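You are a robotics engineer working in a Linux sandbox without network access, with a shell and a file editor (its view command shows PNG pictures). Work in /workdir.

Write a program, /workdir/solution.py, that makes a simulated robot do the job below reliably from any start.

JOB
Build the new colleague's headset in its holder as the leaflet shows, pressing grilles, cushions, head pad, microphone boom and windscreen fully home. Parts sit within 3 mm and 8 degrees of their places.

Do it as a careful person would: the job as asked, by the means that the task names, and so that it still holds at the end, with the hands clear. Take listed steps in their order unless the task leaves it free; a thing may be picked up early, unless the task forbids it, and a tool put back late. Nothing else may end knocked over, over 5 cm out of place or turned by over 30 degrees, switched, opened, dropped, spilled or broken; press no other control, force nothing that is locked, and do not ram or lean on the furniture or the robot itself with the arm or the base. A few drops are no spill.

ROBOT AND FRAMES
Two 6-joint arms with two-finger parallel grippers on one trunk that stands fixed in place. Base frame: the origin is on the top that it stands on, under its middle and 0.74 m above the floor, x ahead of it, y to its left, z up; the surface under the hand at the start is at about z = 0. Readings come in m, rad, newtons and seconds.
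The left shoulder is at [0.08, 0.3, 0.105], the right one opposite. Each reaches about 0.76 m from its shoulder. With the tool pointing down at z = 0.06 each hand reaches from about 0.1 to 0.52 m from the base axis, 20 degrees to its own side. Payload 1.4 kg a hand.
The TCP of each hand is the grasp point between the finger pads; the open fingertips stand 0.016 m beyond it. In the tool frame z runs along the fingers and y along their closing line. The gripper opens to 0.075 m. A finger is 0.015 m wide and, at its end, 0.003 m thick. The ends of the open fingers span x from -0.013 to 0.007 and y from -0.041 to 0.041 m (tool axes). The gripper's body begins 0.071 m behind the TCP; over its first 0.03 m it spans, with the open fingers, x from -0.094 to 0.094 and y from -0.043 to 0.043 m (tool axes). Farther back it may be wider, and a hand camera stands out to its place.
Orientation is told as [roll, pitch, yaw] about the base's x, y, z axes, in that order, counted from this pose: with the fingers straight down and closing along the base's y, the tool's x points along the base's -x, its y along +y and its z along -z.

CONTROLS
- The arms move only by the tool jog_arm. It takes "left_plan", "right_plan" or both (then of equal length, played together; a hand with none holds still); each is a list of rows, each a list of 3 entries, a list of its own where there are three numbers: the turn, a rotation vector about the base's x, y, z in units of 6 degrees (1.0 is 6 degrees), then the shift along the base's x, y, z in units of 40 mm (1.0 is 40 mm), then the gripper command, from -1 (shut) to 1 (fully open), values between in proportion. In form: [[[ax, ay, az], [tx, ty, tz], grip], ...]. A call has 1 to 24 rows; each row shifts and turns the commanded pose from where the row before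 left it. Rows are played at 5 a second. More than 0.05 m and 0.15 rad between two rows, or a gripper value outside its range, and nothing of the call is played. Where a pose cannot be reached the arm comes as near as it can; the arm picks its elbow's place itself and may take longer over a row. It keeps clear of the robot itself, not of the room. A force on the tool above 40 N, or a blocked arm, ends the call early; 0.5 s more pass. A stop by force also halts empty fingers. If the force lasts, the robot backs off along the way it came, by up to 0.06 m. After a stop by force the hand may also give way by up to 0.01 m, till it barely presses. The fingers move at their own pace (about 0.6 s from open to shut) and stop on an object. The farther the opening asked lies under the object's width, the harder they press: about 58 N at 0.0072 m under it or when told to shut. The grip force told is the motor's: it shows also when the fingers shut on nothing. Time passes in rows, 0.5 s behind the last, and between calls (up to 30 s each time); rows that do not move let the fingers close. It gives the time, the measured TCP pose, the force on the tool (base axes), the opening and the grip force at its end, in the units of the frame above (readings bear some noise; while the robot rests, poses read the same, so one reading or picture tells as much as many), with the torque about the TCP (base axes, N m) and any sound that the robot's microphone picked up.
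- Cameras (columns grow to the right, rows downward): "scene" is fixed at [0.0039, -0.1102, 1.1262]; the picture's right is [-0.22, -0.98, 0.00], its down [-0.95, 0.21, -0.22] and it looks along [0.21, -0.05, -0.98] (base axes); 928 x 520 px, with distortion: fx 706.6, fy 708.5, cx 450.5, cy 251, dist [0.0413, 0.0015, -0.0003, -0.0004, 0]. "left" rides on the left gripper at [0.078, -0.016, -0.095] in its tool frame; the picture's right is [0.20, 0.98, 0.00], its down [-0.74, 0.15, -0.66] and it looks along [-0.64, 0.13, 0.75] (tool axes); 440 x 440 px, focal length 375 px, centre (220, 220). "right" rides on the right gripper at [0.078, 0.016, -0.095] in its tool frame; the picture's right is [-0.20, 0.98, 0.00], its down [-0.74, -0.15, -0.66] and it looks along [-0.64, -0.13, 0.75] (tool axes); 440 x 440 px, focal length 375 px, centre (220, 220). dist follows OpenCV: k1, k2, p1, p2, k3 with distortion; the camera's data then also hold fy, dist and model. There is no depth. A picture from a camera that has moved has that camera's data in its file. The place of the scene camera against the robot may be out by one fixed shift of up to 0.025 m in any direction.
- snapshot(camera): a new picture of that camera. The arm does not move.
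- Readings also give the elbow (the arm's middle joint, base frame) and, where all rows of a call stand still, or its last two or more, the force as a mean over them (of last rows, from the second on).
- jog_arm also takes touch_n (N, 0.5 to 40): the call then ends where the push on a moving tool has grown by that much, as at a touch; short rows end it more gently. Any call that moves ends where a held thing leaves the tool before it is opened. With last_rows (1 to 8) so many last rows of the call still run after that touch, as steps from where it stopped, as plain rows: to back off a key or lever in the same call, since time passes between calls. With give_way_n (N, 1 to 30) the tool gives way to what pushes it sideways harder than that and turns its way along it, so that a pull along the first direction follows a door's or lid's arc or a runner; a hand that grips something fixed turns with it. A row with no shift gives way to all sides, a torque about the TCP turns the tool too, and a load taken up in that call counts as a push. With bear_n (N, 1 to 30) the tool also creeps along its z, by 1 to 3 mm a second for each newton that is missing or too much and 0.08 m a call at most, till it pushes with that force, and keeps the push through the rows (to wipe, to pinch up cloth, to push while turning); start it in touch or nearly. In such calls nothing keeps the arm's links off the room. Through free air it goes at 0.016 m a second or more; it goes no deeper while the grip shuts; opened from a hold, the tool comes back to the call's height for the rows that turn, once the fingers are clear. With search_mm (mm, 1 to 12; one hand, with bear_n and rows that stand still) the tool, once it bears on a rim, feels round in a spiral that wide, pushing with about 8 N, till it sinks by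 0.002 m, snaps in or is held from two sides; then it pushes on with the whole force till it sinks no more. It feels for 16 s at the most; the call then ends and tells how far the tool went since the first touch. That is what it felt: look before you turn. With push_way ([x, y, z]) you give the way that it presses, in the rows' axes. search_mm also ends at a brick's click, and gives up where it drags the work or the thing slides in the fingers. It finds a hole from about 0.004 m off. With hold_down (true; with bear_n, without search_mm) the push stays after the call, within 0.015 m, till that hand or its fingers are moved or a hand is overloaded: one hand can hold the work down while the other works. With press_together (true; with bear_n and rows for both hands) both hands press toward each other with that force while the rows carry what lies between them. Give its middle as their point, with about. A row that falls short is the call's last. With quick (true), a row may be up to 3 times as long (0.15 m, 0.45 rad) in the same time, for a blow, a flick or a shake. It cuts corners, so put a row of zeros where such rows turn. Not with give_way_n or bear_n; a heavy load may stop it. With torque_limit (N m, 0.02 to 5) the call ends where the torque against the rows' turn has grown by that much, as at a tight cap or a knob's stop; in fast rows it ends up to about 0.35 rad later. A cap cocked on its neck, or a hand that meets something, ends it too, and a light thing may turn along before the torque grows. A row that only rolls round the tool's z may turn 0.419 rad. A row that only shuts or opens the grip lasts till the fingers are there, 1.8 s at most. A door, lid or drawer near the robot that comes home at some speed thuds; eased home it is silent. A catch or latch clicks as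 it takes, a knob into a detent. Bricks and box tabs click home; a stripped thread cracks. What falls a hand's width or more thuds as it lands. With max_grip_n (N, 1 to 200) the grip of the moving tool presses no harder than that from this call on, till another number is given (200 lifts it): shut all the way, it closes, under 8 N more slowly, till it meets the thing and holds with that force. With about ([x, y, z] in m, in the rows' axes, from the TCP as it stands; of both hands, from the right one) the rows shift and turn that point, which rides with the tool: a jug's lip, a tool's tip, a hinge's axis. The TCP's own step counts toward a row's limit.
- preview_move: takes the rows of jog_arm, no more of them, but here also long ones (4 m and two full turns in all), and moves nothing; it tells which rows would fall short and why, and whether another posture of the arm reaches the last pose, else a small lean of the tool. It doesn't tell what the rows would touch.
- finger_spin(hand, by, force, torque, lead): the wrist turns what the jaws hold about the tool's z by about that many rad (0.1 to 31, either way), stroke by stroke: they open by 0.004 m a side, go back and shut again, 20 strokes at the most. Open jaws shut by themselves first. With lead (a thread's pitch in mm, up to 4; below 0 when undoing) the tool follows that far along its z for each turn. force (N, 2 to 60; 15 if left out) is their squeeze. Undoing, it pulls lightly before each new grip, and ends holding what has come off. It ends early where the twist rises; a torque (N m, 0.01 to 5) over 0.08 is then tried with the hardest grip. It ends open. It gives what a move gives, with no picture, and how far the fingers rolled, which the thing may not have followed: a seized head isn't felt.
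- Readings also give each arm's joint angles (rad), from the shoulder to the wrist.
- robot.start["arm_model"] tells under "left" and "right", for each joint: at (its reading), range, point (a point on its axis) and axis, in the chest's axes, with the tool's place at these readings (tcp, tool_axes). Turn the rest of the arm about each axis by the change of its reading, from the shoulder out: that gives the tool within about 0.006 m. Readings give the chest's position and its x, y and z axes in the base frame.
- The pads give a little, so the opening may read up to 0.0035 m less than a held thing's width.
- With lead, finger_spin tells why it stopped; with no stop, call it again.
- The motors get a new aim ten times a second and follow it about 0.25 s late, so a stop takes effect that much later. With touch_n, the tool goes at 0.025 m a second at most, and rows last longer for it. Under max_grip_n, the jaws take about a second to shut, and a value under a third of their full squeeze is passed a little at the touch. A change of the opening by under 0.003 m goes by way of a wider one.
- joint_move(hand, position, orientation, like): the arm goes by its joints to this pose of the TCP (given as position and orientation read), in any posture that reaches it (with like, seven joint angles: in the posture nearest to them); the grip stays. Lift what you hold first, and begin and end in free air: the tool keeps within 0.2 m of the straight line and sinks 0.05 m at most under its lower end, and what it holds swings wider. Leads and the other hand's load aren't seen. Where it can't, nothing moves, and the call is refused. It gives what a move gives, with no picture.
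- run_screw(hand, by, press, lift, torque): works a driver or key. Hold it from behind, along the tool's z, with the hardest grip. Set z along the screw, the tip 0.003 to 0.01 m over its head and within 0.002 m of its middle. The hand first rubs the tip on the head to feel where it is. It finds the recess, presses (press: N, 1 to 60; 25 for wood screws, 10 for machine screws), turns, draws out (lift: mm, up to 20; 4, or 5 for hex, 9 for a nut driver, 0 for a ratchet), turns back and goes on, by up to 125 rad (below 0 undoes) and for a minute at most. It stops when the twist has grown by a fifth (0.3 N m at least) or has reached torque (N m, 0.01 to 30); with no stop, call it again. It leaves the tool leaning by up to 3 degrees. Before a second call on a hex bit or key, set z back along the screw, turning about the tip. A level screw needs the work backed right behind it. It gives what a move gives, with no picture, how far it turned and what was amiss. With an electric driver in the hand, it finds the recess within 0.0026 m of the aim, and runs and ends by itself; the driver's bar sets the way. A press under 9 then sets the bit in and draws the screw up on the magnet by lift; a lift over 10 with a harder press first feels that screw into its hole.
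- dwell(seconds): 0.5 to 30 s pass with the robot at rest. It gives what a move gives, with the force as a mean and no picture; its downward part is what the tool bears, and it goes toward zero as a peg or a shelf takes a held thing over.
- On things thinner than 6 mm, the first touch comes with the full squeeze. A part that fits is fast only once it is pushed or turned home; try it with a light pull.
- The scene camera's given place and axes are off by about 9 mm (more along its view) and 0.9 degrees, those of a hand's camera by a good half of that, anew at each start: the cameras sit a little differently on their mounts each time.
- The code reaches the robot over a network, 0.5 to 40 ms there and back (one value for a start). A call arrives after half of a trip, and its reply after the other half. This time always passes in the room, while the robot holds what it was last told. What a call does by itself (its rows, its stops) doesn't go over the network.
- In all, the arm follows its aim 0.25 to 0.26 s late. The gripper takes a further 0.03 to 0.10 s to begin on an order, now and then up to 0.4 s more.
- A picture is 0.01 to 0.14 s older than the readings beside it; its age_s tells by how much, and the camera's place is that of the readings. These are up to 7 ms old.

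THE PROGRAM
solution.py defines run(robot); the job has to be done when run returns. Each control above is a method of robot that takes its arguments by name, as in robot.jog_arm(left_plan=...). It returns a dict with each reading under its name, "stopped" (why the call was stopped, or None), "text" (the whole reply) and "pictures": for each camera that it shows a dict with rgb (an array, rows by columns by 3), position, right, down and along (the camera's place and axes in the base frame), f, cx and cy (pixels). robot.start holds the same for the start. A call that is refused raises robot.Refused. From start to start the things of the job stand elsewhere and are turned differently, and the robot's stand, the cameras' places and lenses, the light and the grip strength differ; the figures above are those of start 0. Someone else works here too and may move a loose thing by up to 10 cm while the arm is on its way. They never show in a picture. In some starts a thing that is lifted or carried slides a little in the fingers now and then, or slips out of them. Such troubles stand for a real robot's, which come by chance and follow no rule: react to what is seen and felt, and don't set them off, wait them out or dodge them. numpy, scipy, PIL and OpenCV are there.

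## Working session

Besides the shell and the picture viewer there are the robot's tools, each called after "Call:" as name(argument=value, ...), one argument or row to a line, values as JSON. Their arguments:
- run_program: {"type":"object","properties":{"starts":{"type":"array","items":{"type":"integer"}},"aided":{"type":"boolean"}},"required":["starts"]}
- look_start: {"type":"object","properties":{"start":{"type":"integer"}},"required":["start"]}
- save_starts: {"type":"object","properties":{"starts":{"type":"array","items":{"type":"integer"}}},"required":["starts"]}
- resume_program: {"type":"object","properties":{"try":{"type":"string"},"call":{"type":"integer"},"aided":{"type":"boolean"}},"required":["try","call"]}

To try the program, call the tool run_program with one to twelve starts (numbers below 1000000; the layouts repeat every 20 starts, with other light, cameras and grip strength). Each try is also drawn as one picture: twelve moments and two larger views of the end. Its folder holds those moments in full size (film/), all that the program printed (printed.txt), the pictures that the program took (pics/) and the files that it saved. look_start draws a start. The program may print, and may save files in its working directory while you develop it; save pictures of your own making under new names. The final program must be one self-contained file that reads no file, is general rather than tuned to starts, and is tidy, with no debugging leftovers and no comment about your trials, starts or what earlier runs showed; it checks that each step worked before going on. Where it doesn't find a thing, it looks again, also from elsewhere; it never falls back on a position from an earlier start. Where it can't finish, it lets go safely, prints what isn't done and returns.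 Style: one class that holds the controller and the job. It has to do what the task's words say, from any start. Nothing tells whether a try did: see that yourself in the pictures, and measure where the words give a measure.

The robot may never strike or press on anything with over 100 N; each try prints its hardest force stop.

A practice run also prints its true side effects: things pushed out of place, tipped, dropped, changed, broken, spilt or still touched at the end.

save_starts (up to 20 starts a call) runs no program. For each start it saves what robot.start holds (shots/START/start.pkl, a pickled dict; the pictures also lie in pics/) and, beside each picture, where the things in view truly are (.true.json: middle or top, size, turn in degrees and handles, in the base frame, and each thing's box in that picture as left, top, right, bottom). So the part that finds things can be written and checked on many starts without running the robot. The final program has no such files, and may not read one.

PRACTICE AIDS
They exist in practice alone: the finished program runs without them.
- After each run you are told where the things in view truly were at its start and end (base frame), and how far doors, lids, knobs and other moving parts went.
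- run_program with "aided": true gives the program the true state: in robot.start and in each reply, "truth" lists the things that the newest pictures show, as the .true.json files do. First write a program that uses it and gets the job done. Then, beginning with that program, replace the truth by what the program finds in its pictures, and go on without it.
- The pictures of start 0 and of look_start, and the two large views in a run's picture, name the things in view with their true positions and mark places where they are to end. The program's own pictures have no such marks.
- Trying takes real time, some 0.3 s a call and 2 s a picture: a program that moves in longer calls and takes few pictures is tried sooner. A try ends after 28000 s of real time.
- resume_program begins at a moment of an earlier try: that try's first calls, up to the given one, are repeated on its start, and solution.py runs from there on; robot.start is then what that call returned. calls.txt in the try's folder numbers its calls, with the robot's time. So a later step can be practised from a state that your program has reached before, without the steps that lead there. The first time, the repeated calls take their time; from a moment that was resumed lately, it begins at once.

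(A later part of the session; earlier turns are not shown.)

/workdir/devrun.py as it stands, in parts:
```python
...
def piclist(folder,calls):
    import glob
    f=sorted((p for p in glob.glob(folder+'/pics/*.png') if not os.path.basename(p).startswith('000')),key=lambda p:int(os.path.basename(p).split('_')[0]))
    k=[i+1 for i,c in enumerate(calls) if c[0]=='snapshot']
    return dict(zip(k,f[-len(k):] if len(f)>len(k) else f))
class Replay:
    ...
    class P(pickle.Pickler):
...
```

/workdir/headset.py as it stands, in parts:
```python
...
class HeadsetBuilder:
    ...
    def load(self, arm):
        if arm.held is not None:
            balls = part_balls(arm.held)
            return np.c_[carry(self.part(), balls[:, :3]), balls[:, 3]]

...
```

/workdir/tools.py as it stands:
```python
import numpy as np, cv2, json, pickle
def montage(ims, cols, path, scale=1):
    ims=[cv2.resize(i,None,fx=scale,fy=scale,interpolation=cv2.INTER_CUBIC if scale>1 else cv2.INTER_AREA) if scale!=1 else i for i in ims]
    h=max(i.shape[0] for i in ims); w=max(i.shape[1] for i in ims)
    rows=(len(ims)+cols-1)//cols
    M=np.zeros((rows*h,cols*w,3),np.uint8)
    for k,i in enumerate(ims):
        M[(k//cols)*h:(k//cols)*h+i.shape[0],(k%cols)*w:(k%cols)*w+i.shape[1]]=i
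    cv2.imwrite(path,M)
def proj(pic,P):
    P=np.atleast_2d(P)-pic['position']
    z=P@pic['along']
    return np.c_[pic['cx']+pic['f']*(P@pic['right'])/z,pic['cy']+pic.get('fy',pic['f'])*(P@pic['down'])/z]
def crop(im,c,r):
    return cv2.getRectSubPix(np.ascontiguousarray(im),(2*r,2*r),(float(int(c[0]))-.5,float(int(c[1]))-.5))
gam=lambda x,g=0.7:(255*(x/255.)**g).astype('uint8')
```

```bash
cd /workdir && cat src/6_handling.py
```

```text
    # ------------------------------------------------------------ finding parts

    def glance(self, point, span):
        """Surveys the table around a point with the nearer hand that can."""
        for arm in sorted(self.arms, key=lambda arm: np.linalg.norm(arm.model.point[0] - point)):
            self.prepare(arm)
            arm.grip = OPEN
            view = self.look_at(arm, point, span)
            if view is not None:
                return self.survey(view, arm)

    def prepare(self, arm):
        if not arm.calibrated and not self.calibrate(arm):
            raise RuntimeError(f"the {arm.name} hand's camera doesn't find the holder")

    def find(self, kind):
        """The loose parts of a kind. Follows the hints first, then searches the table."""
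        for _ in range(60):
            known = sorted((p for p in self.loose if p.kind is kind), key=lambda p: -p.score)
            if any(p.sure for p in known):
                return [p for p in known if p.sure]
            if known:
                self.glance(known[0].pose[:3, 3], 0.2)
                self.loose = [p for p in self.loose if p.sure or p.kind is not kind or distance(p.pose, known[0].pose) > 0.03]
            else:
                self.search()
        raise RuntimeError(f"no {kind.name} was found")

    def search(self):
        """Looks at the largest stretch of table that no hand has seen yet."""
        unseen = ~self.searched & (self.radii(TABLE).min(0) < 0.78) & (TABLE[:, 0] > -0.05) & (gaps(self.solids(), TABLE) > 0.01)
        share = cv2.blur((unseen * np.where(self.bare, 0.3, 1)).reshape(TABLE_GRID), (41, 41)).ravel() * unseen
        if share.max() < 0.02:
            return self.look_afresh()
        point = TABLE[share.argmax()]
        self.searched |= np.linalg.norm(TABLE - point, axis=1) < 0.05
        self.glance(point, 0.27)

    def look_afresh(self):
        """Draws the arms back and starts the search anew from a picture of the whole table."""
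        for arm in self.arms:
            self.park(arm)
        scene = self.picture("scene")
        scene.camera = self.holder() @ self.scene_eye
        self.searched[:] = False
        self.survey(scene)

    def miss(self, kind, point):
        """Notes that a part lies somewhere around this point."""
        self.searched &= np.linalg.norm(TABLE - point * (1, 1, 0), axis=1) > 0.15
        self.loose.append(Record(kind=kind, pose=flat(*point[:2], 0, kind.rest), score=1.0, sure=False))

    # ------------------------------------------------------------ planning

    def radii(self, points):
        """How far points lie from each arm's foot."""
        return np.array([np.linalg.norm(points[..., :2] - arm.model.point[0, :2], axis=-1) for arm in self.arms])

    def reach(self, arm, kind, T, opening, solids, back=0.04 * UP, grips=None, lean=np.pi / 2):
        """By grip and spin: the cost of having the fingers at a part that stands at T, and a step back from it."""
        tools = T @ kind.spins @ (kind.grips if grips is None else grips)[:, None]
        upright = -tools[..., 2, 2]
        return (self.rate(arm, tools, opening, solids) + self.rate(arm, shifted(tools, back), opening, solids)
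                + np.where(upright > np.cos(lean), 4 - 4 * upright, np.inf) + 0.05 * self.effort(arm, tools))

    def reach_seat(self, arm, step, grips=None):
        """By grip and spin: the cost of bringing a part to its seat. The camera should be able to see its nose."""
        H, grips = self.holder(), step.kind.grips if grips is None else grips
        back = -H[:3, :3] @ step.way * (step.stroke + 0.015)
        return (self.reach(arm, step.kind, H @ step.seat, step.kind.ajar, self.solids(frame=False), back, grips, step.lean)
                + 2 * np.linalg.norm(arm.model.point[0] - (H @ step.seat)[:3, 3]) + 1.5 * (grips[:, :3, 0] @ step.kind.nose < 0)[:, None])

    def takes(self, kind, T, solids):
        """By arm and grip: the cost of taking a part that stands at T."""
        return np.array([self.reach(arm, kind, T, kind.wide, solids).min(1) for arm in self.arms])

    def cheapest(self, cost, part, place=None):
        arm, grip = np.unravel_index(cost.argmin(), cost.shape)
        return Record(cost=cost.min(), arm=self.arms[arm], grip=part.kind.grips[grip], part=part, place=place)

    def plan(self, part, onward):
        """The cheapest way to take a part: for its seat at once, or to set it down in a handier place first.
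        onward: by arm and grip, the cost of bringing it to its seat."""
        solids = self.solids(part)
        take = self.takes(part.kind, part.pose, solids)
        plans = [self.cheapest(take + onward, part)]
        if plans[0].cost > onward.min() + 1 and np.isfinite(take).any():
            for T in self.free_places(part.kind, self.arms[onward.min(1).argmin()], solids):
                there = self.takes(part.kind, T, solids)
                plans.append(self.cheapest(take + there + (there + onward).min() + 0.3, part, T))
        return min(plans, key=lambda plan: plan.cost)

    def free_places(self, kind, arm, solids):
        """Poses on the bare table for a part, the handiest for this arm first."""
        size = int((kind.size[0] / 2 + 0.02) / CELL) * 2 + 1
        bare = cv2.blur(self.bare.reshape(TABLE_GRID).astype(float), (size, size))[::6, ::6].ravel()
        cells = TABLE.reshape(*TABLE_GRID, 3)[::6, ::6].reshape(-1, 3)
        room, radii = gaps(solids, cells) - kind.size[0] / 2, self.radii(cells)
        cost = (abs(radii[int(arm.side > 0)] - 0.3) + abs(np.minimum(radii[int(arm.side < 0)], 0.5) - 0.3)
                + 3 * np.maximum(0.06 - room, 0) + 0.5 * (1 - bare))
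        order = [i for i in cost.argsort() if bare[i] > 0.8 and room[i] > 0.02][:12]
        return flat(*cells[order, :2].T[..., None], np.radians([0] if kind.round else ANY_TURN[::3]), kind.rest).reshape(-1, 4, 4)

    def rakes(self, part, angle):
        """Poses of the shut hand that draw a part in this direction: with the fingertips behind it, or on its top."""
        size = part.kind.size
        edge = size[0] / 2 if part.kind.round else abs(spun(2, angle - heading(part.pose))[:2, 0]) @ size[:2] / 2
        behind = np.c_[-edge - 0.008 - np.tan(np.maximum(RAKE_TILTS, 0)) * (size[2] - 0.004), 0 * RAKE_TILTS, 0.004 + 0 * RAKE_TILTS]
        tips = np.array([behind, 0 * behind + (-0.3 * edge, 0, size[2])])
        hands = spun(1, RAKE_TILTS) @ spun(2, np.radians([[90], [-90]])) @ DOWN @ pose(-TIPS)
        return (flat(*part.pose[:2, 3], angle) @ pose(tips[:, None]) @ hands).reshape(2, -1, 4, 4)

    def plan_drag(self, part):
        """The cheapest way to slide a part over the table to where there is more room and an easier reach."""
        solids, plans = self.solids(part), []
        for angle in np.radians(np.arange(0, 360, 15)):
            path = part.pose[:3, 3] + np.outer(np.linspace(0, 0.16, 17), spun(2, angle)[:3, 0])
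            room = gaps(solids, path) - part.kind.size[0] / 2
            blocked = np.maximum.accumulate(room < min(room[0] - 0.002, 0.008)) | (np.arange(len(path)) < 3)
            cost = np.where(blocked, np.inf, 8 * np.maximum(abs(self.radii(path).min(0) - 0.31) - 0.1, 0)
                            + 25 * np.maximum(0.06 - room, 0) + 0.02 * np.arange(len(path)))
            way, tools = path[cost.argmin()] - path[0], self.rakes(part, angle)
            for arm in self.arms if np.isfinite(cost.min()) else ():
                total = cost.min() + [[0], [0.5]] + (1 + tools[..., 2, 2]) + sum(
                    self.rate(arm, shifted(tools, offset), 0, solids) for offset in (0.04 * UP, 0, way / 2, way)) / 3
                on_top, best = np.unravel_index(total.argmin(), total.shape)
                plans.append(Record(cost=total.min(), arm=arm, tool=tools[on_top, best], way=way, force=3.0 * on_top))
        return min(plans, key=lambda plan: plan.cost + self.random.uniform(0, 0.1), default=Record(cost=np.inf))

    # ------------------------------------------------------------ handling parts

    def see_part(self, arm, kind):
        """Corrects the estimate by the part that lies before the fingers."""
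        return self.learn(self.look(arm), kind.shape, lambda x: inverse(self.camera(arm, x)) @ self.part(x),
                          PART, spread((0.002, 0.002, 0.001), 0.05), 0.3)

    def see_held(self, arm, view):
        """Corrects the estimate by the part in the fingers, and blanks it out of the view."""
        def seen_as(x):
            return inverse(self.eye(arm, x)) @ self.part(x)

        self.loosen(PART, spread((0.0002, 0.00005, 0.0002), (0.003, 0.01, 0.005)))
        seen = self.learn(self.blank_before(view, arm.held, self.tool(arm) @ self.part()), arm.held.shape, seen_as,
                          PART, spread((0.003, 0.0003, 0.003), (0.03, 0.12, 0.03)))
        view.hidden = view.hidden | grown(paint(view, arm.held.shape, seen_as(self.x)), 3)
        return seen

    def hover(self, arm, part, T, opening):
        """Goes to T and looks whether a part still lies where it was seen. If so, that is now the part at hand."""
        arm.grip = opening
        if not self.travel(arm, T):
            return False
        self.loose = [p for p in self.loose if p.kind is not part.kind or distance(p.pose, part.pose) > 0.015]
        self.survey(self.look(arm), arm)
        near = [p for p in self.loose if p.kind is part.kind and p.sure and distance(p.pose, part.pose) < 0.015]
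        if not near:
            self.miss(part.kind, part.pose[:3, 3])
            return False
        self.part_anchor = near[0].pose
        self.forget(PART, spread((0.005, 0.005, 0.0002), (0.002, 0.002, 0.1)))
        return True

    def strike_off(self, kind):
        """Takes the part at hand off the list of loose parts."""
        self.loose = [p for p in self.loose if p.kind is not kind or distance(p.pose, self.part()) > 0.02]

    def drag(self, part):
        """Slides a part that can't be taken where it lies."""
        kind, plan = part.kind, self.plan_drag(part)
        if not np.isfinite(plan.cost):
            raise RuntimeError(f"the {kind.name} lies out of reach")
        arm, over = plan.arm, (kind.size[2] + 0.012 - carry(plan.tool, [TIPS])[0, 2]) * UP
        self.prepare(arm)
        middle = (part.pose[:3, 3] - carry(plan.tool, [TIPS])[0]) * (0.5, 0.5, 0)
        if self.hover(arm, part, shifted(plan.tool, middle + over + 0.015 * UP), 0) and self.see_part(arm, kind):
            start = shifted(plan.tool, (self.part() - part.pose)[:3, 3])
            self.steer(arm, shifted(start, over))
            for share in np.linspace(0, 1, 2 + int(np.linalg.norm(plan.way) / 0.02)):
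                self.press(arm, shifted(start, share * plan.way), TIPS, -plan.force * UP)
            self.relax(arm)
            self.steer(arm, shifted(start, plan.way + over + 0.02 * UP))
            self.strike_off(kind)
            self.miss(kind, self.part()[:3, 3] + plan.way)

    def pick(self, arm, part, grip):
        """Takes a loose part with this grip. False if it isn't where it was seen, or wasn't caught."""
        kind = part.kind
        self.prepare(arm)
        spin = kind.spins[self.reach(arm, kind, part.pose, kind.wide, self.solids(part), grips=grip[None]).argmin()]
        if not self.hover(arm, part, shifted(part.pose @ spin @ grip, (kind.size[2] + 0.03) * UP), kind.wide):
            return False
        turns = np.linalg.norm(step_between(self.part() @ kind.spins @ grip, self.tool(arm))[:, 3:], axis=1)
        return turns.min() < 0.25 and self.grasp(arm, kind, kind.spins[turns.argmin()] @ grip)

    def grasp(self, arm, kind, grip):
        """Comes down on the part at hand, guided by the camera, shuts the fingers and lifts it."""
        there = all(self.steer(arm, shifted(self.part() @ grip, height * UP)) and self.see_part(arm, kind)
                    for height in (kind.size[2] + 0.01, 0.003)) and self.steer(arm, self.part() @ grip)
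        for _ in range(4 * there):
            if self.trim(arm, self.part() @ grip, PADS, -UP, 0.0015, 0.001):
                break
        if not there or distance(self.tool(arm), self.part() @ grip) > 0.004:
            self.lift(arm)
            return False
        slip = step_between(inverse(grip), inverse(self.tool(arm)) @ self.part())
        self.set_grip(arm, 0, max_grip_n=30)
        self.strike_off(kind)
        if not self.holds(arm, kind):
            self.miss(kind, self.part()[:3, 3])
            self.let_go(arm, kind.wide)
            return False
        arm.held, self.part_anchor = kind, nudge(inverse(grip), slip * (1, 0, 1, kind.round, 1, kind.round))
        self.forget(PART, spread((0.001, 0.0005, 0.001), (0.015, 0.03, 0.03)))
        self.lift(arm)
        return self.see_held(arm, self.look(arm))

    def let_go(self, arm, opening):
        """Opens the fingers, less wide where they meet something, and draws them up."""
        arm.held, shut = None, self.width(arm)
        self.set_grip(arm, opening)
        if self.width(arm) < opening - 0.0009:
            self.set_grip(arm, (shut + self.width(arm)) / 2 + 0.0005)
        self.lift(arm)

    def put_down(self, arm, places):
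        """Sets the held part down on the table, at the first of these places that it gets to."""
        kind = arm.held
        for T in places:
            cost = self.reach(arm, kind, T, kind.wide, self.solids(), grips=inverse(self.part())[None])[0]
            T = T @ kind.spins[cost.argmin()]
            if np.isfinite(cost.min()) and self.travel(arm, shifted(T @ inverse(self.part()), 0.035 * UP)):
                self.see_held(arm, self.look(arm))
                self.steer(arm, shifted(T @ inverse(self.part()), 0.004 * UP))
                self.press(arm, T @ inverse(self.part()), self.part()[:3, 3], -2 * UP)
                self.relax(arm)
                self.loose.append(Record(kind=kind, pose=flat(*(self.tool(arm) @ self.part())[:2, 3], heading(T), kind.rest),
                                         score=1.0, sure=True))
                return self.let_go(arm, kind.wide)
        raise RuntimeError(f"the {kind.name} can't be set down")

    def empty_hands(self):
        for arm in self.arms:
            if arm.held is not None:
                self.put_down(arm, self.free_places(arm.held, arm, self.solids()))

    def follow_drop(self, arm):
        """Draws a hand up from where its part left it, and notes where to look for that."""
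        kind, arm.held, point = arm.held, None, (self.tool(arm) @ self.part())[:3, 3]
        self.lift(arm)
        self.miss(kind, point)

    def fetch(self, step, noise):
        """Does the next thing that it takes to get a step's part into a hand. Gives the arm once that is done."""
        onward = np.array([self.reach_seat(arm, step).min(1) for arm in self.arms])
        onward += self.random.uniform(0, noise, onward.shape)
        plan = min((self.plan(part, onward) for part in self.find(step.kind)), key=lambda plan: plan.cost)
        if not np.isfinite(plan.cost):
            self.drag(plan.part)
        elif self.pick(plan.arm, plan.part, plan.grip):
            if plan.place is None:
                return plan.arm
            self.put_down(plan.arm, [plan.place, *self.free_places(step.kind, plan.arm, self.solids())])
```

```bash
cd /workdir && cat src/7_building.py src/9_run.py; cat shim.py devrun.py
```

```text
    # ------------------------------------------------------------ building

    def see_work(self, arm):
        """Looks at the held part and at the headset in one picture."""
        view = self.look(arm)
        return self.see_held(arm, view) and self.see_holder(arm, view)

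    def aim_at(self, step, seat, back):
        """The tool's pose with the held part this far before its seat."""
        return self.holder() @ shifted(seat, -step.way * back) @ inverse(self.part())

    def nose(self, step):
        """The held part's leading end in the tool's frame."""
        return carry(self.part(), [step.kind.nose])[0]

    def short_of(self, arm, step):
        """How far the held part still has to go."""
        return (step.seat - inverse(self.holder()) @ self.tool(arm) @ self.part())[:3, 3] @ step.way

    def unlatched(self):
        """How many of the mounted parts' catches are open, by the sounds heard."""
        return sum(s.snaps for s in self.mounted) - self.snaps + self.pops

    def line_up(self, arm, step, seat):
        """Brings the held part's nose just before its seat's mouth."""
        way = self.holder()[:3, :3] @ step.way
        self.steer(arm, self.aim_at(step, seat, step.stroke + 0.003))
        for tolerance in (0.0007, 0.0008, 0.0009, 0.001, 0.0012, 0.0014, 0.0016):
            if not self.see_work(arm):
                return False
            if self.trim(arm, self.aim_at(step, seat, step.stroke + 0.002), self.nose(step), way, tolerance, 0.002):
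                break
        return distance(self.tool(arm), self.aim_at(step, seat, step.stroke + 0.002)) < 0.005

    def push_home(self, arm, step, seat):
        """Pushes the held part in, harder each time it sticks, till it snaps or, if it only rests there, is down."""
        way, snaps, stuck = self.holder()[:3, :3] @ step.way, self.snaps, 0
        for _ in range(len(step.forces) + 6):
            short, force, nose = self.short_of(arm, step), step.forces[stuck], self.nose(step)
            if self.unlatched() > 0 or (force > 10 and short > step.stroke - 0.001):
                return False
            rock = step.wobble * (stuck > 2) * np.array([0, np.cos(2.4 * stuck), np.sin(2.4 * stuck)])
            aim = self.aim_at(step, seat @ pose(step.kind.nose, turn(rock)) @ pose(-step.kind.nose), max(short - 0.008, min(short, 0) - 0.002))
            self.press(arm, aim, nose, way * force)
            if self.snaps > snaps:
                return True
            self.loosen(HOLDER, spread((0.0003, 0.0003, 0), (0, 0, 0.003)))
            self.see_work(arm)
            if not step.snaps and self.short_of(arm, step) < 0.0013:
                return True
            stuck += short - self.short_of(arm, step) < 0.003
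            if stuck == len(step.forces):
                break
        return not step.wobble and self.short_of(arm, step) < 0.0017

    def mount(self, arm, step):
        """Puts the held part into its seat and lets go. False if it didn't get there."""
        kind = step.kind
        cost = self.reach_seat(arm, step, inverse(self.part())[None])[0]
        seat = step.seat @ kind.spins[cost.argmin()]
        if not (np.isfinite(cost.min()) and self.travel(arm, self.aim_at(step, seat, step.stroke + 0.018))):
            return False
        for _ in range(4):
            home = self.see_work(arm) and self.line_up(arm, step, seat) and self.push_home(arm, step, seat)
            self.relax(arm)
            if home:
                self.let_go(arm, kind.ajar)
                self.loosen(HOLDER, spread((0.0005, 0.0005, 0), (0, 0, 0.005)))
                return self.check(arm, step, seat)
            self.steer(arm, self.aim_at(step, seat, step.stroke + 0.012), 0.005)
            if self.unlatched() > 0:
                break
        return False

    def check(self, arm, step, seat):
        """Looks whether the part that was let go sits in its seat."""
        self.mounted.append(step)
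        self.see_holder(arm, self.look(arm))
        self.mounted.pop()
        return True

    def poke(self, step):
        """Presses a mounted part on with the fingertips till a catch snaps."""
        H, solids, snaps = self.holder(), self.solids(frame=False), self.snaps
        way, leans = H[:3, :3] @ step.way, np.radians([0, 12, -12, 24, -24])
        hands = (spun(2, heading(H) + np.radians([[90], [-90]])) @ spun(1, leans) @ DOWN @ pose(-TIPS)).reshape(-1, 4, 4)
        tools = shifted(hands, carry(H @ step.seat, [step.poke[:3]])[0])
        cost = np.array([self.rate(arm, shifted(tools, -0.012 * way), step.poke[3], solids) + 4 * tools[:, 2, 2]
                         + 2 * np.linalg.norm(arm.model.point[0] - H[:3, 3]) for arm in self.arms])
        which, best = np.unravel_index(cost.argmin(), cost.shape)
        arm, tool = self.arms[which], inverse(H) @ tools[best]
        self.prepare(arm)
        arm.grip = step.poke[3]
        if np.isfinite(cost.min()) and self.travel(arm, shifted(self.holder() @ tool, 0.02 * (UP - way))):
            self.see_holder(arm, self.look(arm))
            self.steer(arm, shifted(self.holder() @ tool, -0.006 * way))
            for force in sorted(set(step.forces))[1:]:
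                if self.snaps == snaps:
                    self.press(arm, self.holder() @ tool, TIPS, way * force)
            self.relax(arm)
            self.steer(arm, shifted(self.holder() @ tool, -0.006 * way))
            self.lift(arm)

    def fasten(self):
        """Presses the mounted parts home again, the latest first, as long as a catch is open."""
        for step in [s for s in self.mounted[::-1] if s.snaps] * 2:
            if self.unlatched() > 0:
                self.poke(step)
        if self.unlatched() > 0:
            print("One of these parts wasn't heard to snap in:", ", ".join(s.kind.name for s in self.mounted if s.snaps))
        self.snaps += self.unlatched()

    def carry_out(self, step):
        for attempt in range(20):
            try:
                self.empty_hands()
                self.fasten()
                arm = self.fetch(step, 0.03 * attempt)
                if arm is not None and self.mount(arm, step):
                    return self.mounted.append(step)
            except InterruptedError as drop:
                self.follow_drop(*drop.args)
        raise RuntimeError(f"the {step.kind.name} doesn't get into its place")

    def build(self):
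        try:
            self.get_bearings()
            for step in STEPS:
                self.carry_out(step)
            self.fasten()
        except (RuntimeError, self.robot.Refused) as trouble:
            print(f"Stopped: {trouble}. Not mounted:", ", ".join(s.kind.name for s in STEPS[len(self.mounted):]))
        try:
            self.empty_hands()
            for arm in self.arms:
                self.park(arm)
        except (RuntimeError, InterruptedError, self.robot.Refused) as trouble:
            print(f"The hands aren't clear: {trouble}")


def run(robot):
    HeadsetBuilder(robot).build()
import sys; sys.path.insert(0,'/workdir')
from devrun import *
def job(b):
    b.build()
def run(robot): go(robot,job)
"""Dev shim: records every call for offline replay, logs fits."""
import sys,pickle,shutil,os,time,traceback; sys.path.insert(0,'/workdir')
import numpy as np
np.set_printoptions(precision=3,suppress=True,linewidth=200)
class Recorder:
    def __init__(s,robot):
        s.r=robot; s.start=robot.start; s.Refused=robot.Refused; s.calls=[]; shutil.copy('/workdir/headset.py','headset_used.py')
    def __getattr__(s,name):
        def call(**kw):
            r=getattr(s.r,name)(**kw)
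            s.calls.append((name,kw,{k:({c:{a:b for a,b in p.items() if a!='rgb'} for c,p in v.items()} if k=='pictures' else v) for k,v in r.items() if k!='text' or r.get('stopped')}))
            return r
        return call
    def save(s): pickle.dump((s.start,s.calls),open('calls.pkl','wb'))
def piclist(folder,calls):
    import glob
    f=sorted((p for p in glob.glob(folder+'/pics/*.png') if not os.path.basename(p).startswith('000')),key=lambda p:int(os.path.basename(p).split('_')[0]))
    k=[i+1 for i,c in enumerate(calls) if c[0]=='snapshot']
    return dict(zip(k,f[-len(k):] if len(f)>len(k) else f))
class Replay:
    Refused=type('Refused',(Exception,),{})
    def __init__(s,folder):
        s.folder=folder; s.start,s.all=pickle.load(open(folder+'/calls.pkl','rb')); s.calls=[]; s.pics=piclist(folder,s.all)
    def __getattr__(s,name):
        import cv2
        def call(**kw):
            if len(s.calls)>=len(s.all): raise SystemExit
            n,k,r=s.all[len(s.calls)]; s.calls.append((n,k,r))
            if n!=name: print('DIVERGED at',len(s.calls),n,name); raise SystemExit
            r=dict(r); r['pictures']={c:{**p,'rgb':cv2.imread(s.pics[len(s.calls)])[...,::-1].copy()} for c,p in r.get('pictures',{}).items()}
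            return r
        return call
def traced(H,robot,out):
    """Subclass of the builder that writes what it does to out."""
    B=H.HeadsetBuilder; last={}
    def log(*a): print(f'[{len(robot.calls)}]',*a,file=out,flush=True)
    if not hasattr(H,'_bf'): H._bf=H.best_fit
    def bf(*a): last['f']=H._bf(*a); last['a']=a; last.setdefault('all',[]).append((last['f'],a)); return last['f']
    H.best_fit=bf
    class T(B):
        def learn(s,view,shape,seen_as,*a,**k):
            last['all']=[]; x0=s.x.copy(); G=seen_as(s.x); ok=B.learn(s,view,shape,seen_as,*a,**k); N=seen_as(s.x)
            f,last['a']=min(last['all'],key=lambda fa:np.linalg.norm(H.step_between(fa[0].pose,N)*(1,1,1,.03,.03,.03))) if ok else max(last['all'],key=lambda fa:fa[0].support); d=H.step_between(G,f.pose)*1000
            log('  learn',sys._getframe(1).f_code.co_name,('ok' if f is last['all'][0][0] else 'WIDE %.2f'%last['all'][0][0].support) if ok else 'NO','sup %.2f n %d surp %.0f'%(f.support,f.count,f.surprise),d.round(1))
            if hasattr(T,'hook'): T.hook(s,view,shape,f,ok,sys._getframe(1).f_code.co_name)
            return ok
        def play(s,arm,aims,*a,**k):
            try: ok=B.play(s,arm,aims,*a,**k)
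            except InterruptedError:
                log('  DROP',arm.held.name,s.reading['stopped'],'w %.1f'%(s.width(arm)*1000),(s.tool(arm)@s.part())[:3,3],'inH',(H.inverse(s.holder())@s.tool(arm)@s.part())[:3,3],s.reading.get('heard','')); raise
            if s.reading.get('heard'): log('  HEARD',s.reading['heard'])
            if not ok: log('  PLAY CUT',s.reading['stopped'],[(k,v) for k,v in s.reading.items() if 'reach' in k])
            return ok
        def press(s,arm,T,point,force):
            r=B.press(s,arm,T,point,force); log('  press %.0f'%np.linalg.norm(force),'F',np.round(s.reading[arm.name+'_ft_force'],1)); return r
        def see_work(s,arm):
            r=B.see_work(s,arm); st=H.STEPS[len(s.mounted)]
            if arm.held is not None:
                e=H.step_between(st.seat@st.kind.spins,H.inverse(s.holder())@s.tool(arm)@s.part()); e=e[np.linalg.norm(e[:,3:],axis=1).argmin()]
                log('  work',r,(e*1000).round(1),'w %.1f'%(s.width(arm)*1000))
            return r
        def mount(s,arm,step):
            if 'calls.pkl' not in os.listdir('.') and os.path.basename(os.getcwd())!='tmp': dump(s,'s%d_%d'%(len(s.mounted),len(robot.calls)),False)
            return T._mount(s,arm,step)
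    def wrap(name):
        f=getattr(B,name)
        def g(s,*a,**k):
            d=' '.join(getattr(getattr(v,'kind',v),'name','') for v in a if not isinstance(v,(np.ndarray,list))); log('>',name,d); r=f(s,*a,**k)
            if isinstance(r,(bool,np.bool_,float,str)) or r is None: log('<',name,r)
            return r
        setattr(T,'_mount' if name=='mount' else name,g)
    for n in TRACE:
        if hasattr(B,n): wrap(n)
    T.log=staticmethod(log); T.last=last
    return T
TRACE='poke look_afresh calibrate glance search pick drag put_down mount line_up push_home check follow_drop rummage flip carry_out'.split()
def go(robot,job,**more):
    import headset as H
    R=Recorder(robot); T=traced(H,R,open('trace.txt','w')); t=time.process_time()
    try: job(T(R))
    except RuntimeError as e: print('ERR',e)
    finally: R.save(); print('cpu %.0f'%(time.process_time()-t))

def dump(b,name,say=True):
    """Saves the builder's state for resume_program (call number = len(calls)+base)."""
    import headset as H
    class P(pickle.Pickler):
        def persistent_id(s,o):
            for i,k in enumerate(H.KINDS):
                if o is k: return ('k',i)
            for i,k in enumerate(H.STEPS):
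                if o is k: return ('s',i)
    P(open(name+'.state','wb')).dump({k:v for k,v in vars(b).items() if k!='robot'}); b.log('STATE',name)
    if say: print('state',name,'at call',len(b.robot.calls))
def restore(b,path):
    import headset as H
    class U(pickle.Unpickler):
        def persistent_load(s,p): return (H.KINDS if p[0]=='k' else H.STEPS)[p[1]]
    vars(b).update(U(open(path,'rb')).load())
def truth(b,name,near=None):
    """True place of the named thing in the newest pictures of an aided run."""
    for n,k,r in b.robot.calls[::-1]:
        if n=='snapshot' and 'truth' in r:
            t=[t for t in r['truth'] if t['name']==name]
            return t
```

```bash
cd /workdir && ls runs | tail -12; cat tr.sh pics.py; python - <<'E'
import json,glob,numpy as np
for n in range(20):
    f=glob.glob(f'shots/{n}/pics/*scene*.true.json')[0]
    t=json.load(open(f))
    if n==0: print(json.dumps(t)[:900])
    c=json.load(open(f.replace('.true','')))
    t=t if isinstance(t,list) else t.get('things',t)
    print(n,np.round(c['position'],2),[ (x['name'][:7],np.round(x.get('middle',x.get('top')),2).tolist(),x.get('turn')) for x in t if 'leaf' in x['name'] or 'frame' in x['name'] or 'hold' in x['name']])
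E
```

```text
027_start9
028_start0
029_start4
030_start0
031_start10
031_start12
031_start15
031_start16
031_start25
031_start29
031_start3
031_start7
#!/bin/sh
# tr.sh RUN first last : compact trace
awk -v a=${2:-0} -v z=${3:-99999} '{n=substr($1,2)+0} n>=a&&n<=z' runs/$1/trace.txt | grep -v "learn see_held ok\|learn see_holder ok\|< glance\|< search\|> search\|STATE\|> line_up\|> push_home\|< line_up True\|> check" | sed 's/  */ /g; s/hand out of reach, approached as far as the arm can//' | cut -c1-150 | awk '/> glance/{g=g" "$1; next} {if(g!=""){print "glance" g; g=""} print} END{if(g!="")print "glance" g}'
"""python3 pics.py RUN half call call...: the hand pictures at or after these calls, turned upright, cropped round the fingertips."""
import pickle,sys,os
from devrun import piclist
from tools import *
f=sys.argv[1]; h=int(sys.argv[2]); st,c=pickle.load(open(f+'/calls.pkl','rb')); P=piclist(f,c); ks=sorted(P); ims=[]
for k in sys.argv[3:]:
    k=min([j for j in ks if j>=int(k)] or [ks[-1]]); im=gam(cv2.imread(P[k]))
    if 'scene' not in P[k]: im=im[::-1,::-1]; y=min(245,440-h); im=im[y-h:y+h,220-h:220+h]
    im=cv2.resize(im,(330,330),interpolation=cv2.INTER_CUBIC); cv2.putText(im,str(k),(3,14),0,.5,(0,255,0),1); ims.append(im)
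if os.path.exists('v/a.png'): os.remove('v/a.png')
montage(ims,min(4,len(ims)),'v/a.png')
{"time_s": 0.0, "things": [{"name": "radio board", "centre": [0.294, 0.209, 0.006], "size": [0.024, 0.016, 0.011], "yaw": 70.0, "tilt": 0, "foot_top_z": [0.0, 0.011], "box": [208, 249, 226, 261]}, {"name": "headset battery", "centre": [0.373, -0.406, 0.006], "size": [0.025, 0.013, 0.011], "yaw": 91.0, "tilt": 0, "foot_top_z": [0.0, 0.011]}, {"name": "speaker", "centre": [0.373, 0.339, 0.006], "size": [0.036, 0.036, 0.011], "yaw": 99.0, "tilt": 0, "foot_top_z": [0.0, 0.011], "box": [114, 213, 140, 235]}, {"name": "speaker", "centre": [0.272, -0.261, 0.006], "size": [0.036, 0.036, 0.011], "yaw": 34.0, "tilt": 0, "foot_top_z": [0.0, 0.011], "box": [496, 196, 519, 220]}, {"name": "speaker grille", "centre": [0.101, 0.068, 0.005], "size": [0.051, 0.051, 0.01], "yaw": 65.0, "tilt": 0, "foot_top_z": [0.0, 0.01], "box": [308, 339, 342, 372]}, {"name": "ear cushion", "centre": [0.139, 0.199, 0.01Traceback (most recent call last):
  File "<stdin>", line 8, in <module>
    return _wrapfunc(a, 'round', decimals=decimals, out=out)
    return _wrapit(obj, method, *args, **kwds)
    result = getattr(arr, method)(*args, **kwds)
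TypeError: unsupported operand type(s) for *: 'NoneType' and 'float'
```

```bash
cd /workdir && python - <<'E'
import json,glob,numpy as np
import headset as H
for n in range(20):
    f=glob.glob(f'shots/{n}/pics/*scene*.true.json')[0]
    t=json.load(open(f))['things']
    c=json.load(open(f.replace('.true','')))
    print(n,np.round(c['position'],2),[ (x['name'][:9],np.round(x['centre'][:2],2).tolist(),x.get('yaw')) for x in t if 'leaf' in x['name'] or 'frame' in x['name'] or 'hold' in x['name']])
print({x['name'] for x in t})
E
rm -f v/a.png; python - <<'E'
import sys; sys.path.insert(0,'/workdir')
from tools import *
import glob
ims=[cv2.resize(cv2.imread(glob.glob(f'/workdir/shots/{n}/pics/*scene*.png')[0]),(384,216),interpolation=cv2.INTER_AREA) for n in range(20)]
for n,i in enumerate(ims): cv2.putText(i,str(n),(3,18),0,.7,(0,255,0),2)
montage(ims,4,'/workdir/v/a.png')
E
```

```text
0 [ 0.   -0.11  1.13] [('headset f', [0.33, -0.1], -90.0), ('leaflet', [0.57, -0.12], -88.0)]
1 [-0.12  0.05  1.11] [('headset f', [0.33, -0.15], -90.0), ('leaflet', [0.57, -0.18], -88.0)]
2 [ 0.   -0.24  1.09] [('leaflet', [0.57, -0.28], -91.0), ('headset f', [0.33, -0.15], -90.0)]
3 [ 0.32 -1.03  0.44] [('headset f', [0.38, -0.12], -45.0), ('leaflet', [0.56, 0.04], -44.0)]
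4 [-0.12  0.21  1.37] [('headset f', [0.33, -0.1], -90.0), ('leaflet', [0.59, -0.1], -90.0)]
5 [0.03 0.16 1.08] [('headset f', [0.38, 0.12], -135.0), ('leaflet', [0.56, -0.06], -135.0)]
6 [ 0.05 -0.3   1.1 ] [('leaflet', [0.53, 0.06], -42.0), ('headset f', [0.38, -0.12], -45.0)]
7 [ 0.61 -0.77  0.81] [('headset f', [0.38, -0.12], -45.0), ('leaflet', [0.56, 0.06], -45.0)]
8 [ 0.38 -1.06  0.35] [('headset f', [0.38, -0.12], -45.0), ('leaflet', [0.56, 0.06], -45.0)]
9 [0.15 0.66 1.43] [('leaflet', [0.56, -0.06], -135.0), ('headset f', [0.38, 0.12], -135.0)]
10 [-0.17 -0.16  1.03] [('leaflet', [0.52, -0.15], -94.0), ('headset f', [0.28, -0.15], -90.0)]
11 [-0.16  0.07  1.41] []
12 [-0.04 -0.42  1.13] [('headset f', [0.33, -0.2], -90.0), ('leaflet', [0.58, -0.2], -88.0)]
13 [-0.29  0.19  0.74] [('headset f', [0.38, -0.12], -45.0), ('leaflet', [0.49, 0.1], -45.0)]
14 [ 0.24 -0.99  0.34] [('headset f', [0.31, -0.05], -45.0), ('leaflet', [0.54, 0.07], -47.0)]
15 [-0.29  0.53  0.48] [('headset f', [0.33, -0.2], -90.0)]
16 [-0.3  -0.03  1.37] []
17 [-0.38  0.19  0.7 ] [('headset f', [0.38, -0.12], -45.0), ('leaflet', [0.56, 0.06], -45.0)]
18 [0.03 0.03 1.12] [('headset f', [0.33, -0.2], -90.0)]
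19 [-0.06 -0.17  1.16] [('headset f', [0.28, -0.2], -90.0)]
{'radio board', 'head pad', 'microphone boom', 'headset frame', 'foam windscreen', 'headset battery', 'speaker grille', 'speaker', 'ear cushion'}
```

View /workdir/v/a.png

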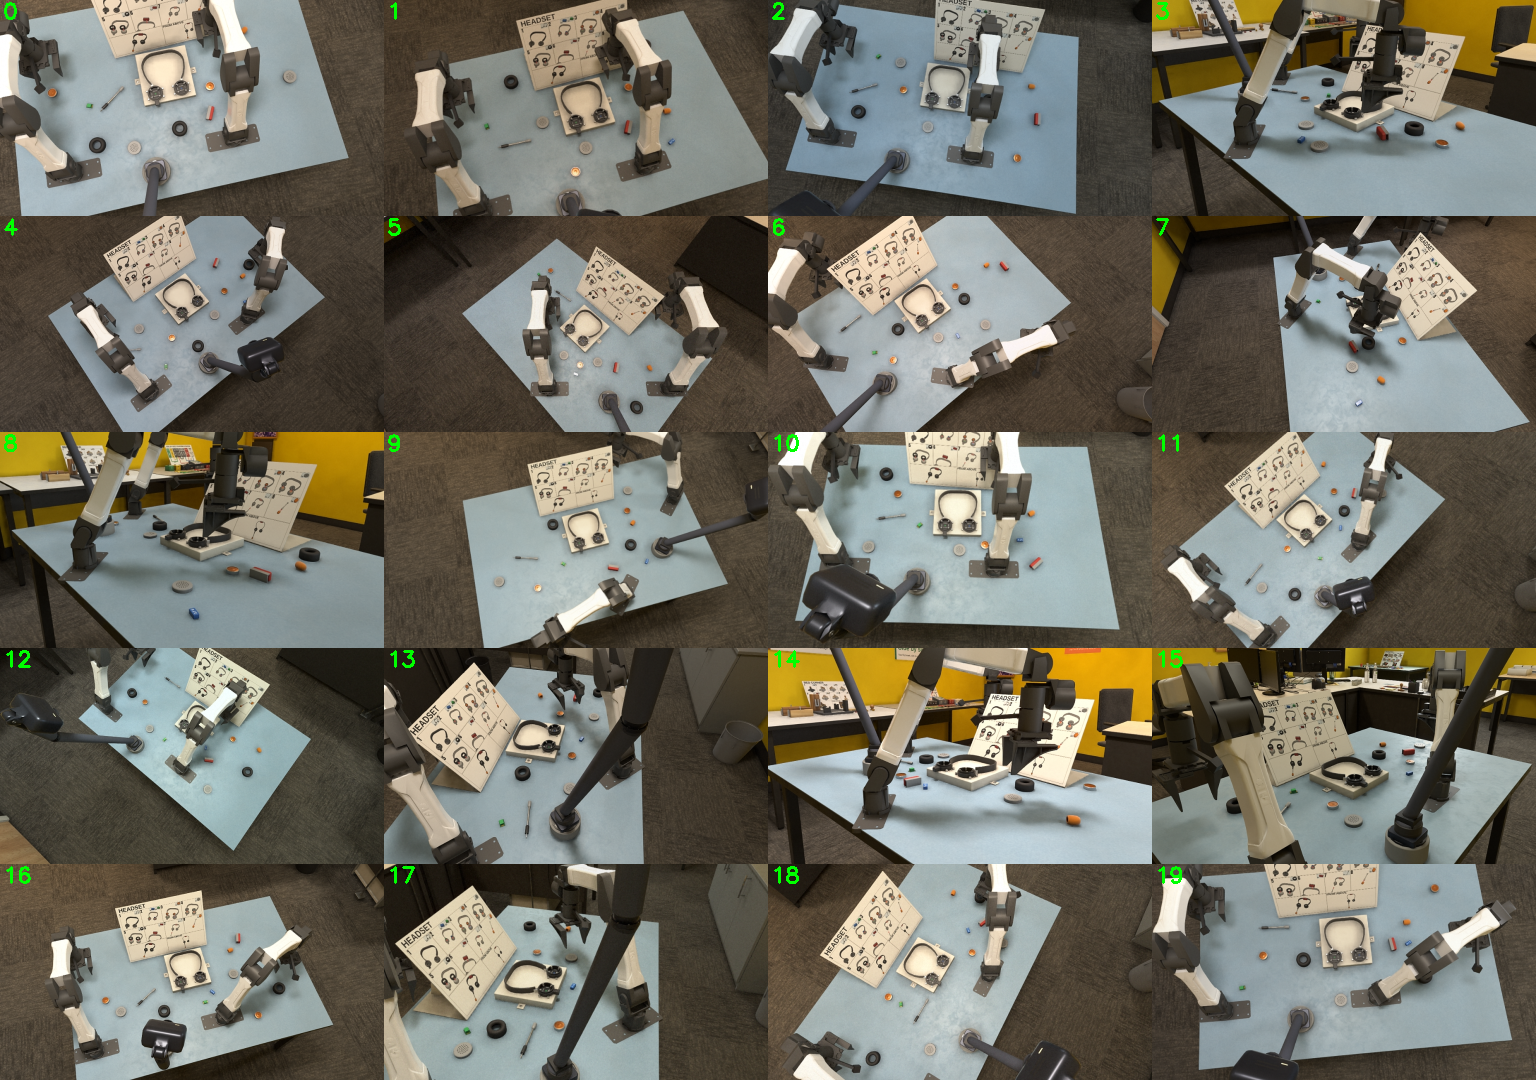

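```bash
cd /workdir && ./tr.sh 031_start16 0 400 | head -40; cat runs/031_start16/printed.txt | tail -5; rm -f v/a.png; python pics.py runs/031_start16 220 5 25 30 34 38 42 46 50
```

```text
[3] > calibrate right
[5] learn see_fingers WIDE 0.43 sup 0.82 n 219 surp 2 [-0.7 5. 3.1 -0.1 0.6 9.3]
[5] learn see_holder NO sup 0.14 n 1095 surp 2 [ 0.6 6.7 -3. -32.1 -4.8 -2.1]
[5] learn see_holder WIDE 0.08 sup 0.75 n 1044 surp 2 [-11.2 15. 12.7 10. -28.5 -12.6]
[7] learn see_fingers ok sup 0.58 n 203 surp 0 [ 0.1 -0.1 -0.1 -1. -2. 1.3]
[10] learn see_fingers WIDE 0.70 sup 0.70 n 226 surp 0 [ 0. 0. 0.1 0.8 0.4 -0. ]
[12] learn see_fingers ok sup 0.63 n 219 surp 0 [-0. 0. 0. 0.7 0. 0.2]
[12] < calibrate True
[12] > carry_out radio board
glance [12] [14]
[14] > calibrate left
[19] learn see_fingers WIDE 0.25 sup 0.77 n 218 surp 4 [ 3.1 3.5 9.1 1.1 2.6 -0.4]
[19] learn see_holder WIDE 0.19 sup 0.68 n 745 surp 1 [-11.7 3. 2.3 -11.5 -11.1 5.3]
[21] learn see_fingers ok sup 0.56 n 191 surp 1 [-0.3 0. 0.1 -0. 4.3 -2.3]
[24] learn see_fingers WIDE 0.71 sup 0.71 n 231 surp 0 [ 0. -0. 0. 0.3 0.5 -0.3]
[26] learn see_fingers ok sup 0.77 n 219 surp 0 [ 0. -0. 0.1 1. 0.4 -0.3]
[26] < calibrate True
glance [29] [31] [33] [35] [38] [41] [43] [47] [50] [52] [55] [58] [62] [65] [67] [70] [72] [76]
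[80] > pick right radio board
[83] < pick False
glance [83] [85] [87] [90] [92] [95] [98] [101] [104] [108] [111] [113] [117] [119] [122] [126] [128] [131] [133] [137]
[142] > look_afresh 
[144] < look_afresh None
glance [144] [146] [149] [152] [155] [158] [161] [165] [169] [172] [175] [177] [179] [181] [184] [187] [190] [193] [196] [199] [202] [205] [207] [209] [212] [215] [220] [223] [226] [229] [232] [235] [239] [243] [246] [250] [253] [258] [262]
Stopped: no radio board was found. Not mounted: radio board, battery, speaker, speaker, grille, grille, cushion, cushion, head pad, microphone boom, windscreen
cpu 68
```

View /workdir/v/a.png

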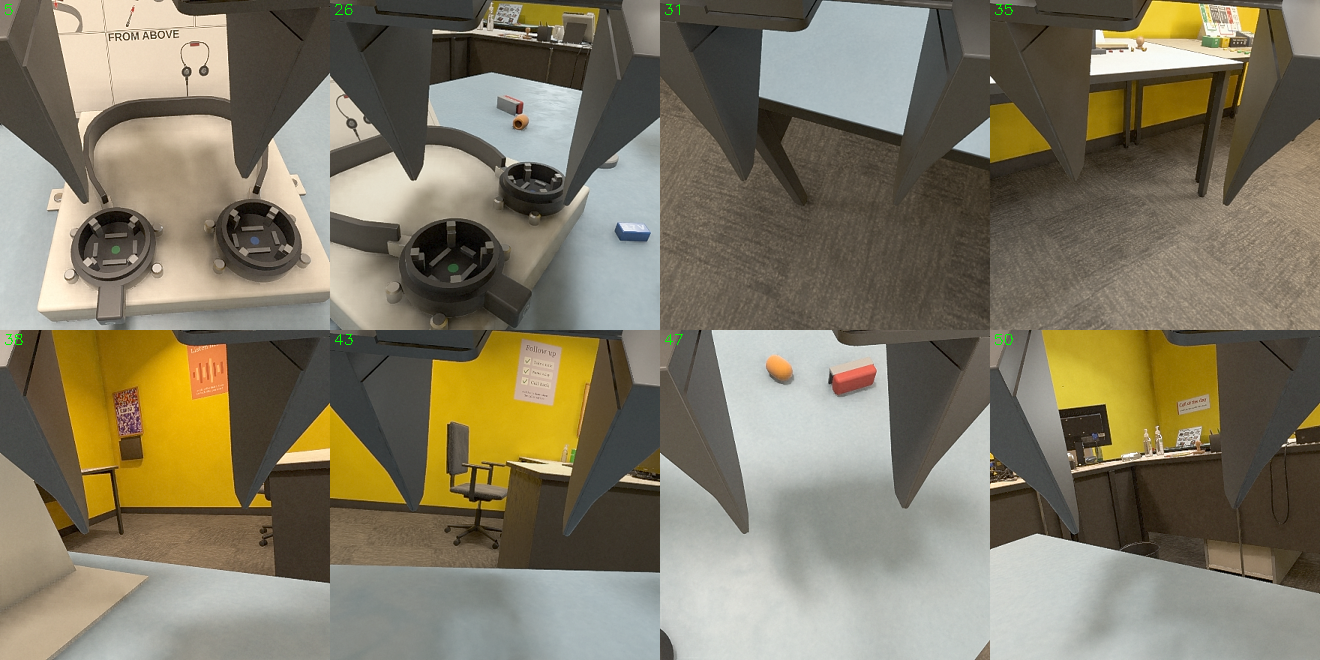

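```bash
cd /workdir && ls runs/031_start16 runs/031_start16/film; ls runs/031_start16/pics | head -5; rm -f v/a.png; python - <<'E'
import sys; sys.path.insert(0,'/workdir')
from tools import *
import pickle
from devrun import piclist
f='/workdir/runs/031_start16'
st,c=pickle.load(open(f+'/calls.pkl','rb')); P=piclist(f,c)
sc=[k for k in P if 'scene' in P[k]]; print(sc)
ims=[cv2.resize(gam(cv2.imread(P[k]))[200:460,400:700],(600,520),interpolation=cv2.INTER_CUBIC) for k in sc]
ks=sorted(P)
for k in (76,83):
    k=min(j for j in ks if j>=k); ims.append(cv2.resize(gam(cv2.imread(P[k]))[::-1,::-1],(600,520)))
montage(ims,2,'/workdir/v/a.png')
E
```

```text
runs/031_start16:
calls.pkl
calls.txt
film
film.png
fits.pkl
headset_used.py
pics
printed.txt
solution.py
trace.txt

runs/031_start16/film:
00_0s.png
01_24s.png
02_73s.png
03_105s.png
04_141s.png
05_190s.png
06_270s.png
07_342s.png
08_403s.png
09_506s.png
10_699s.png
11_795s.png
000_left.json
000_left.png
000_right.json
000_right.png
000_scene.json
[3, 144]
```

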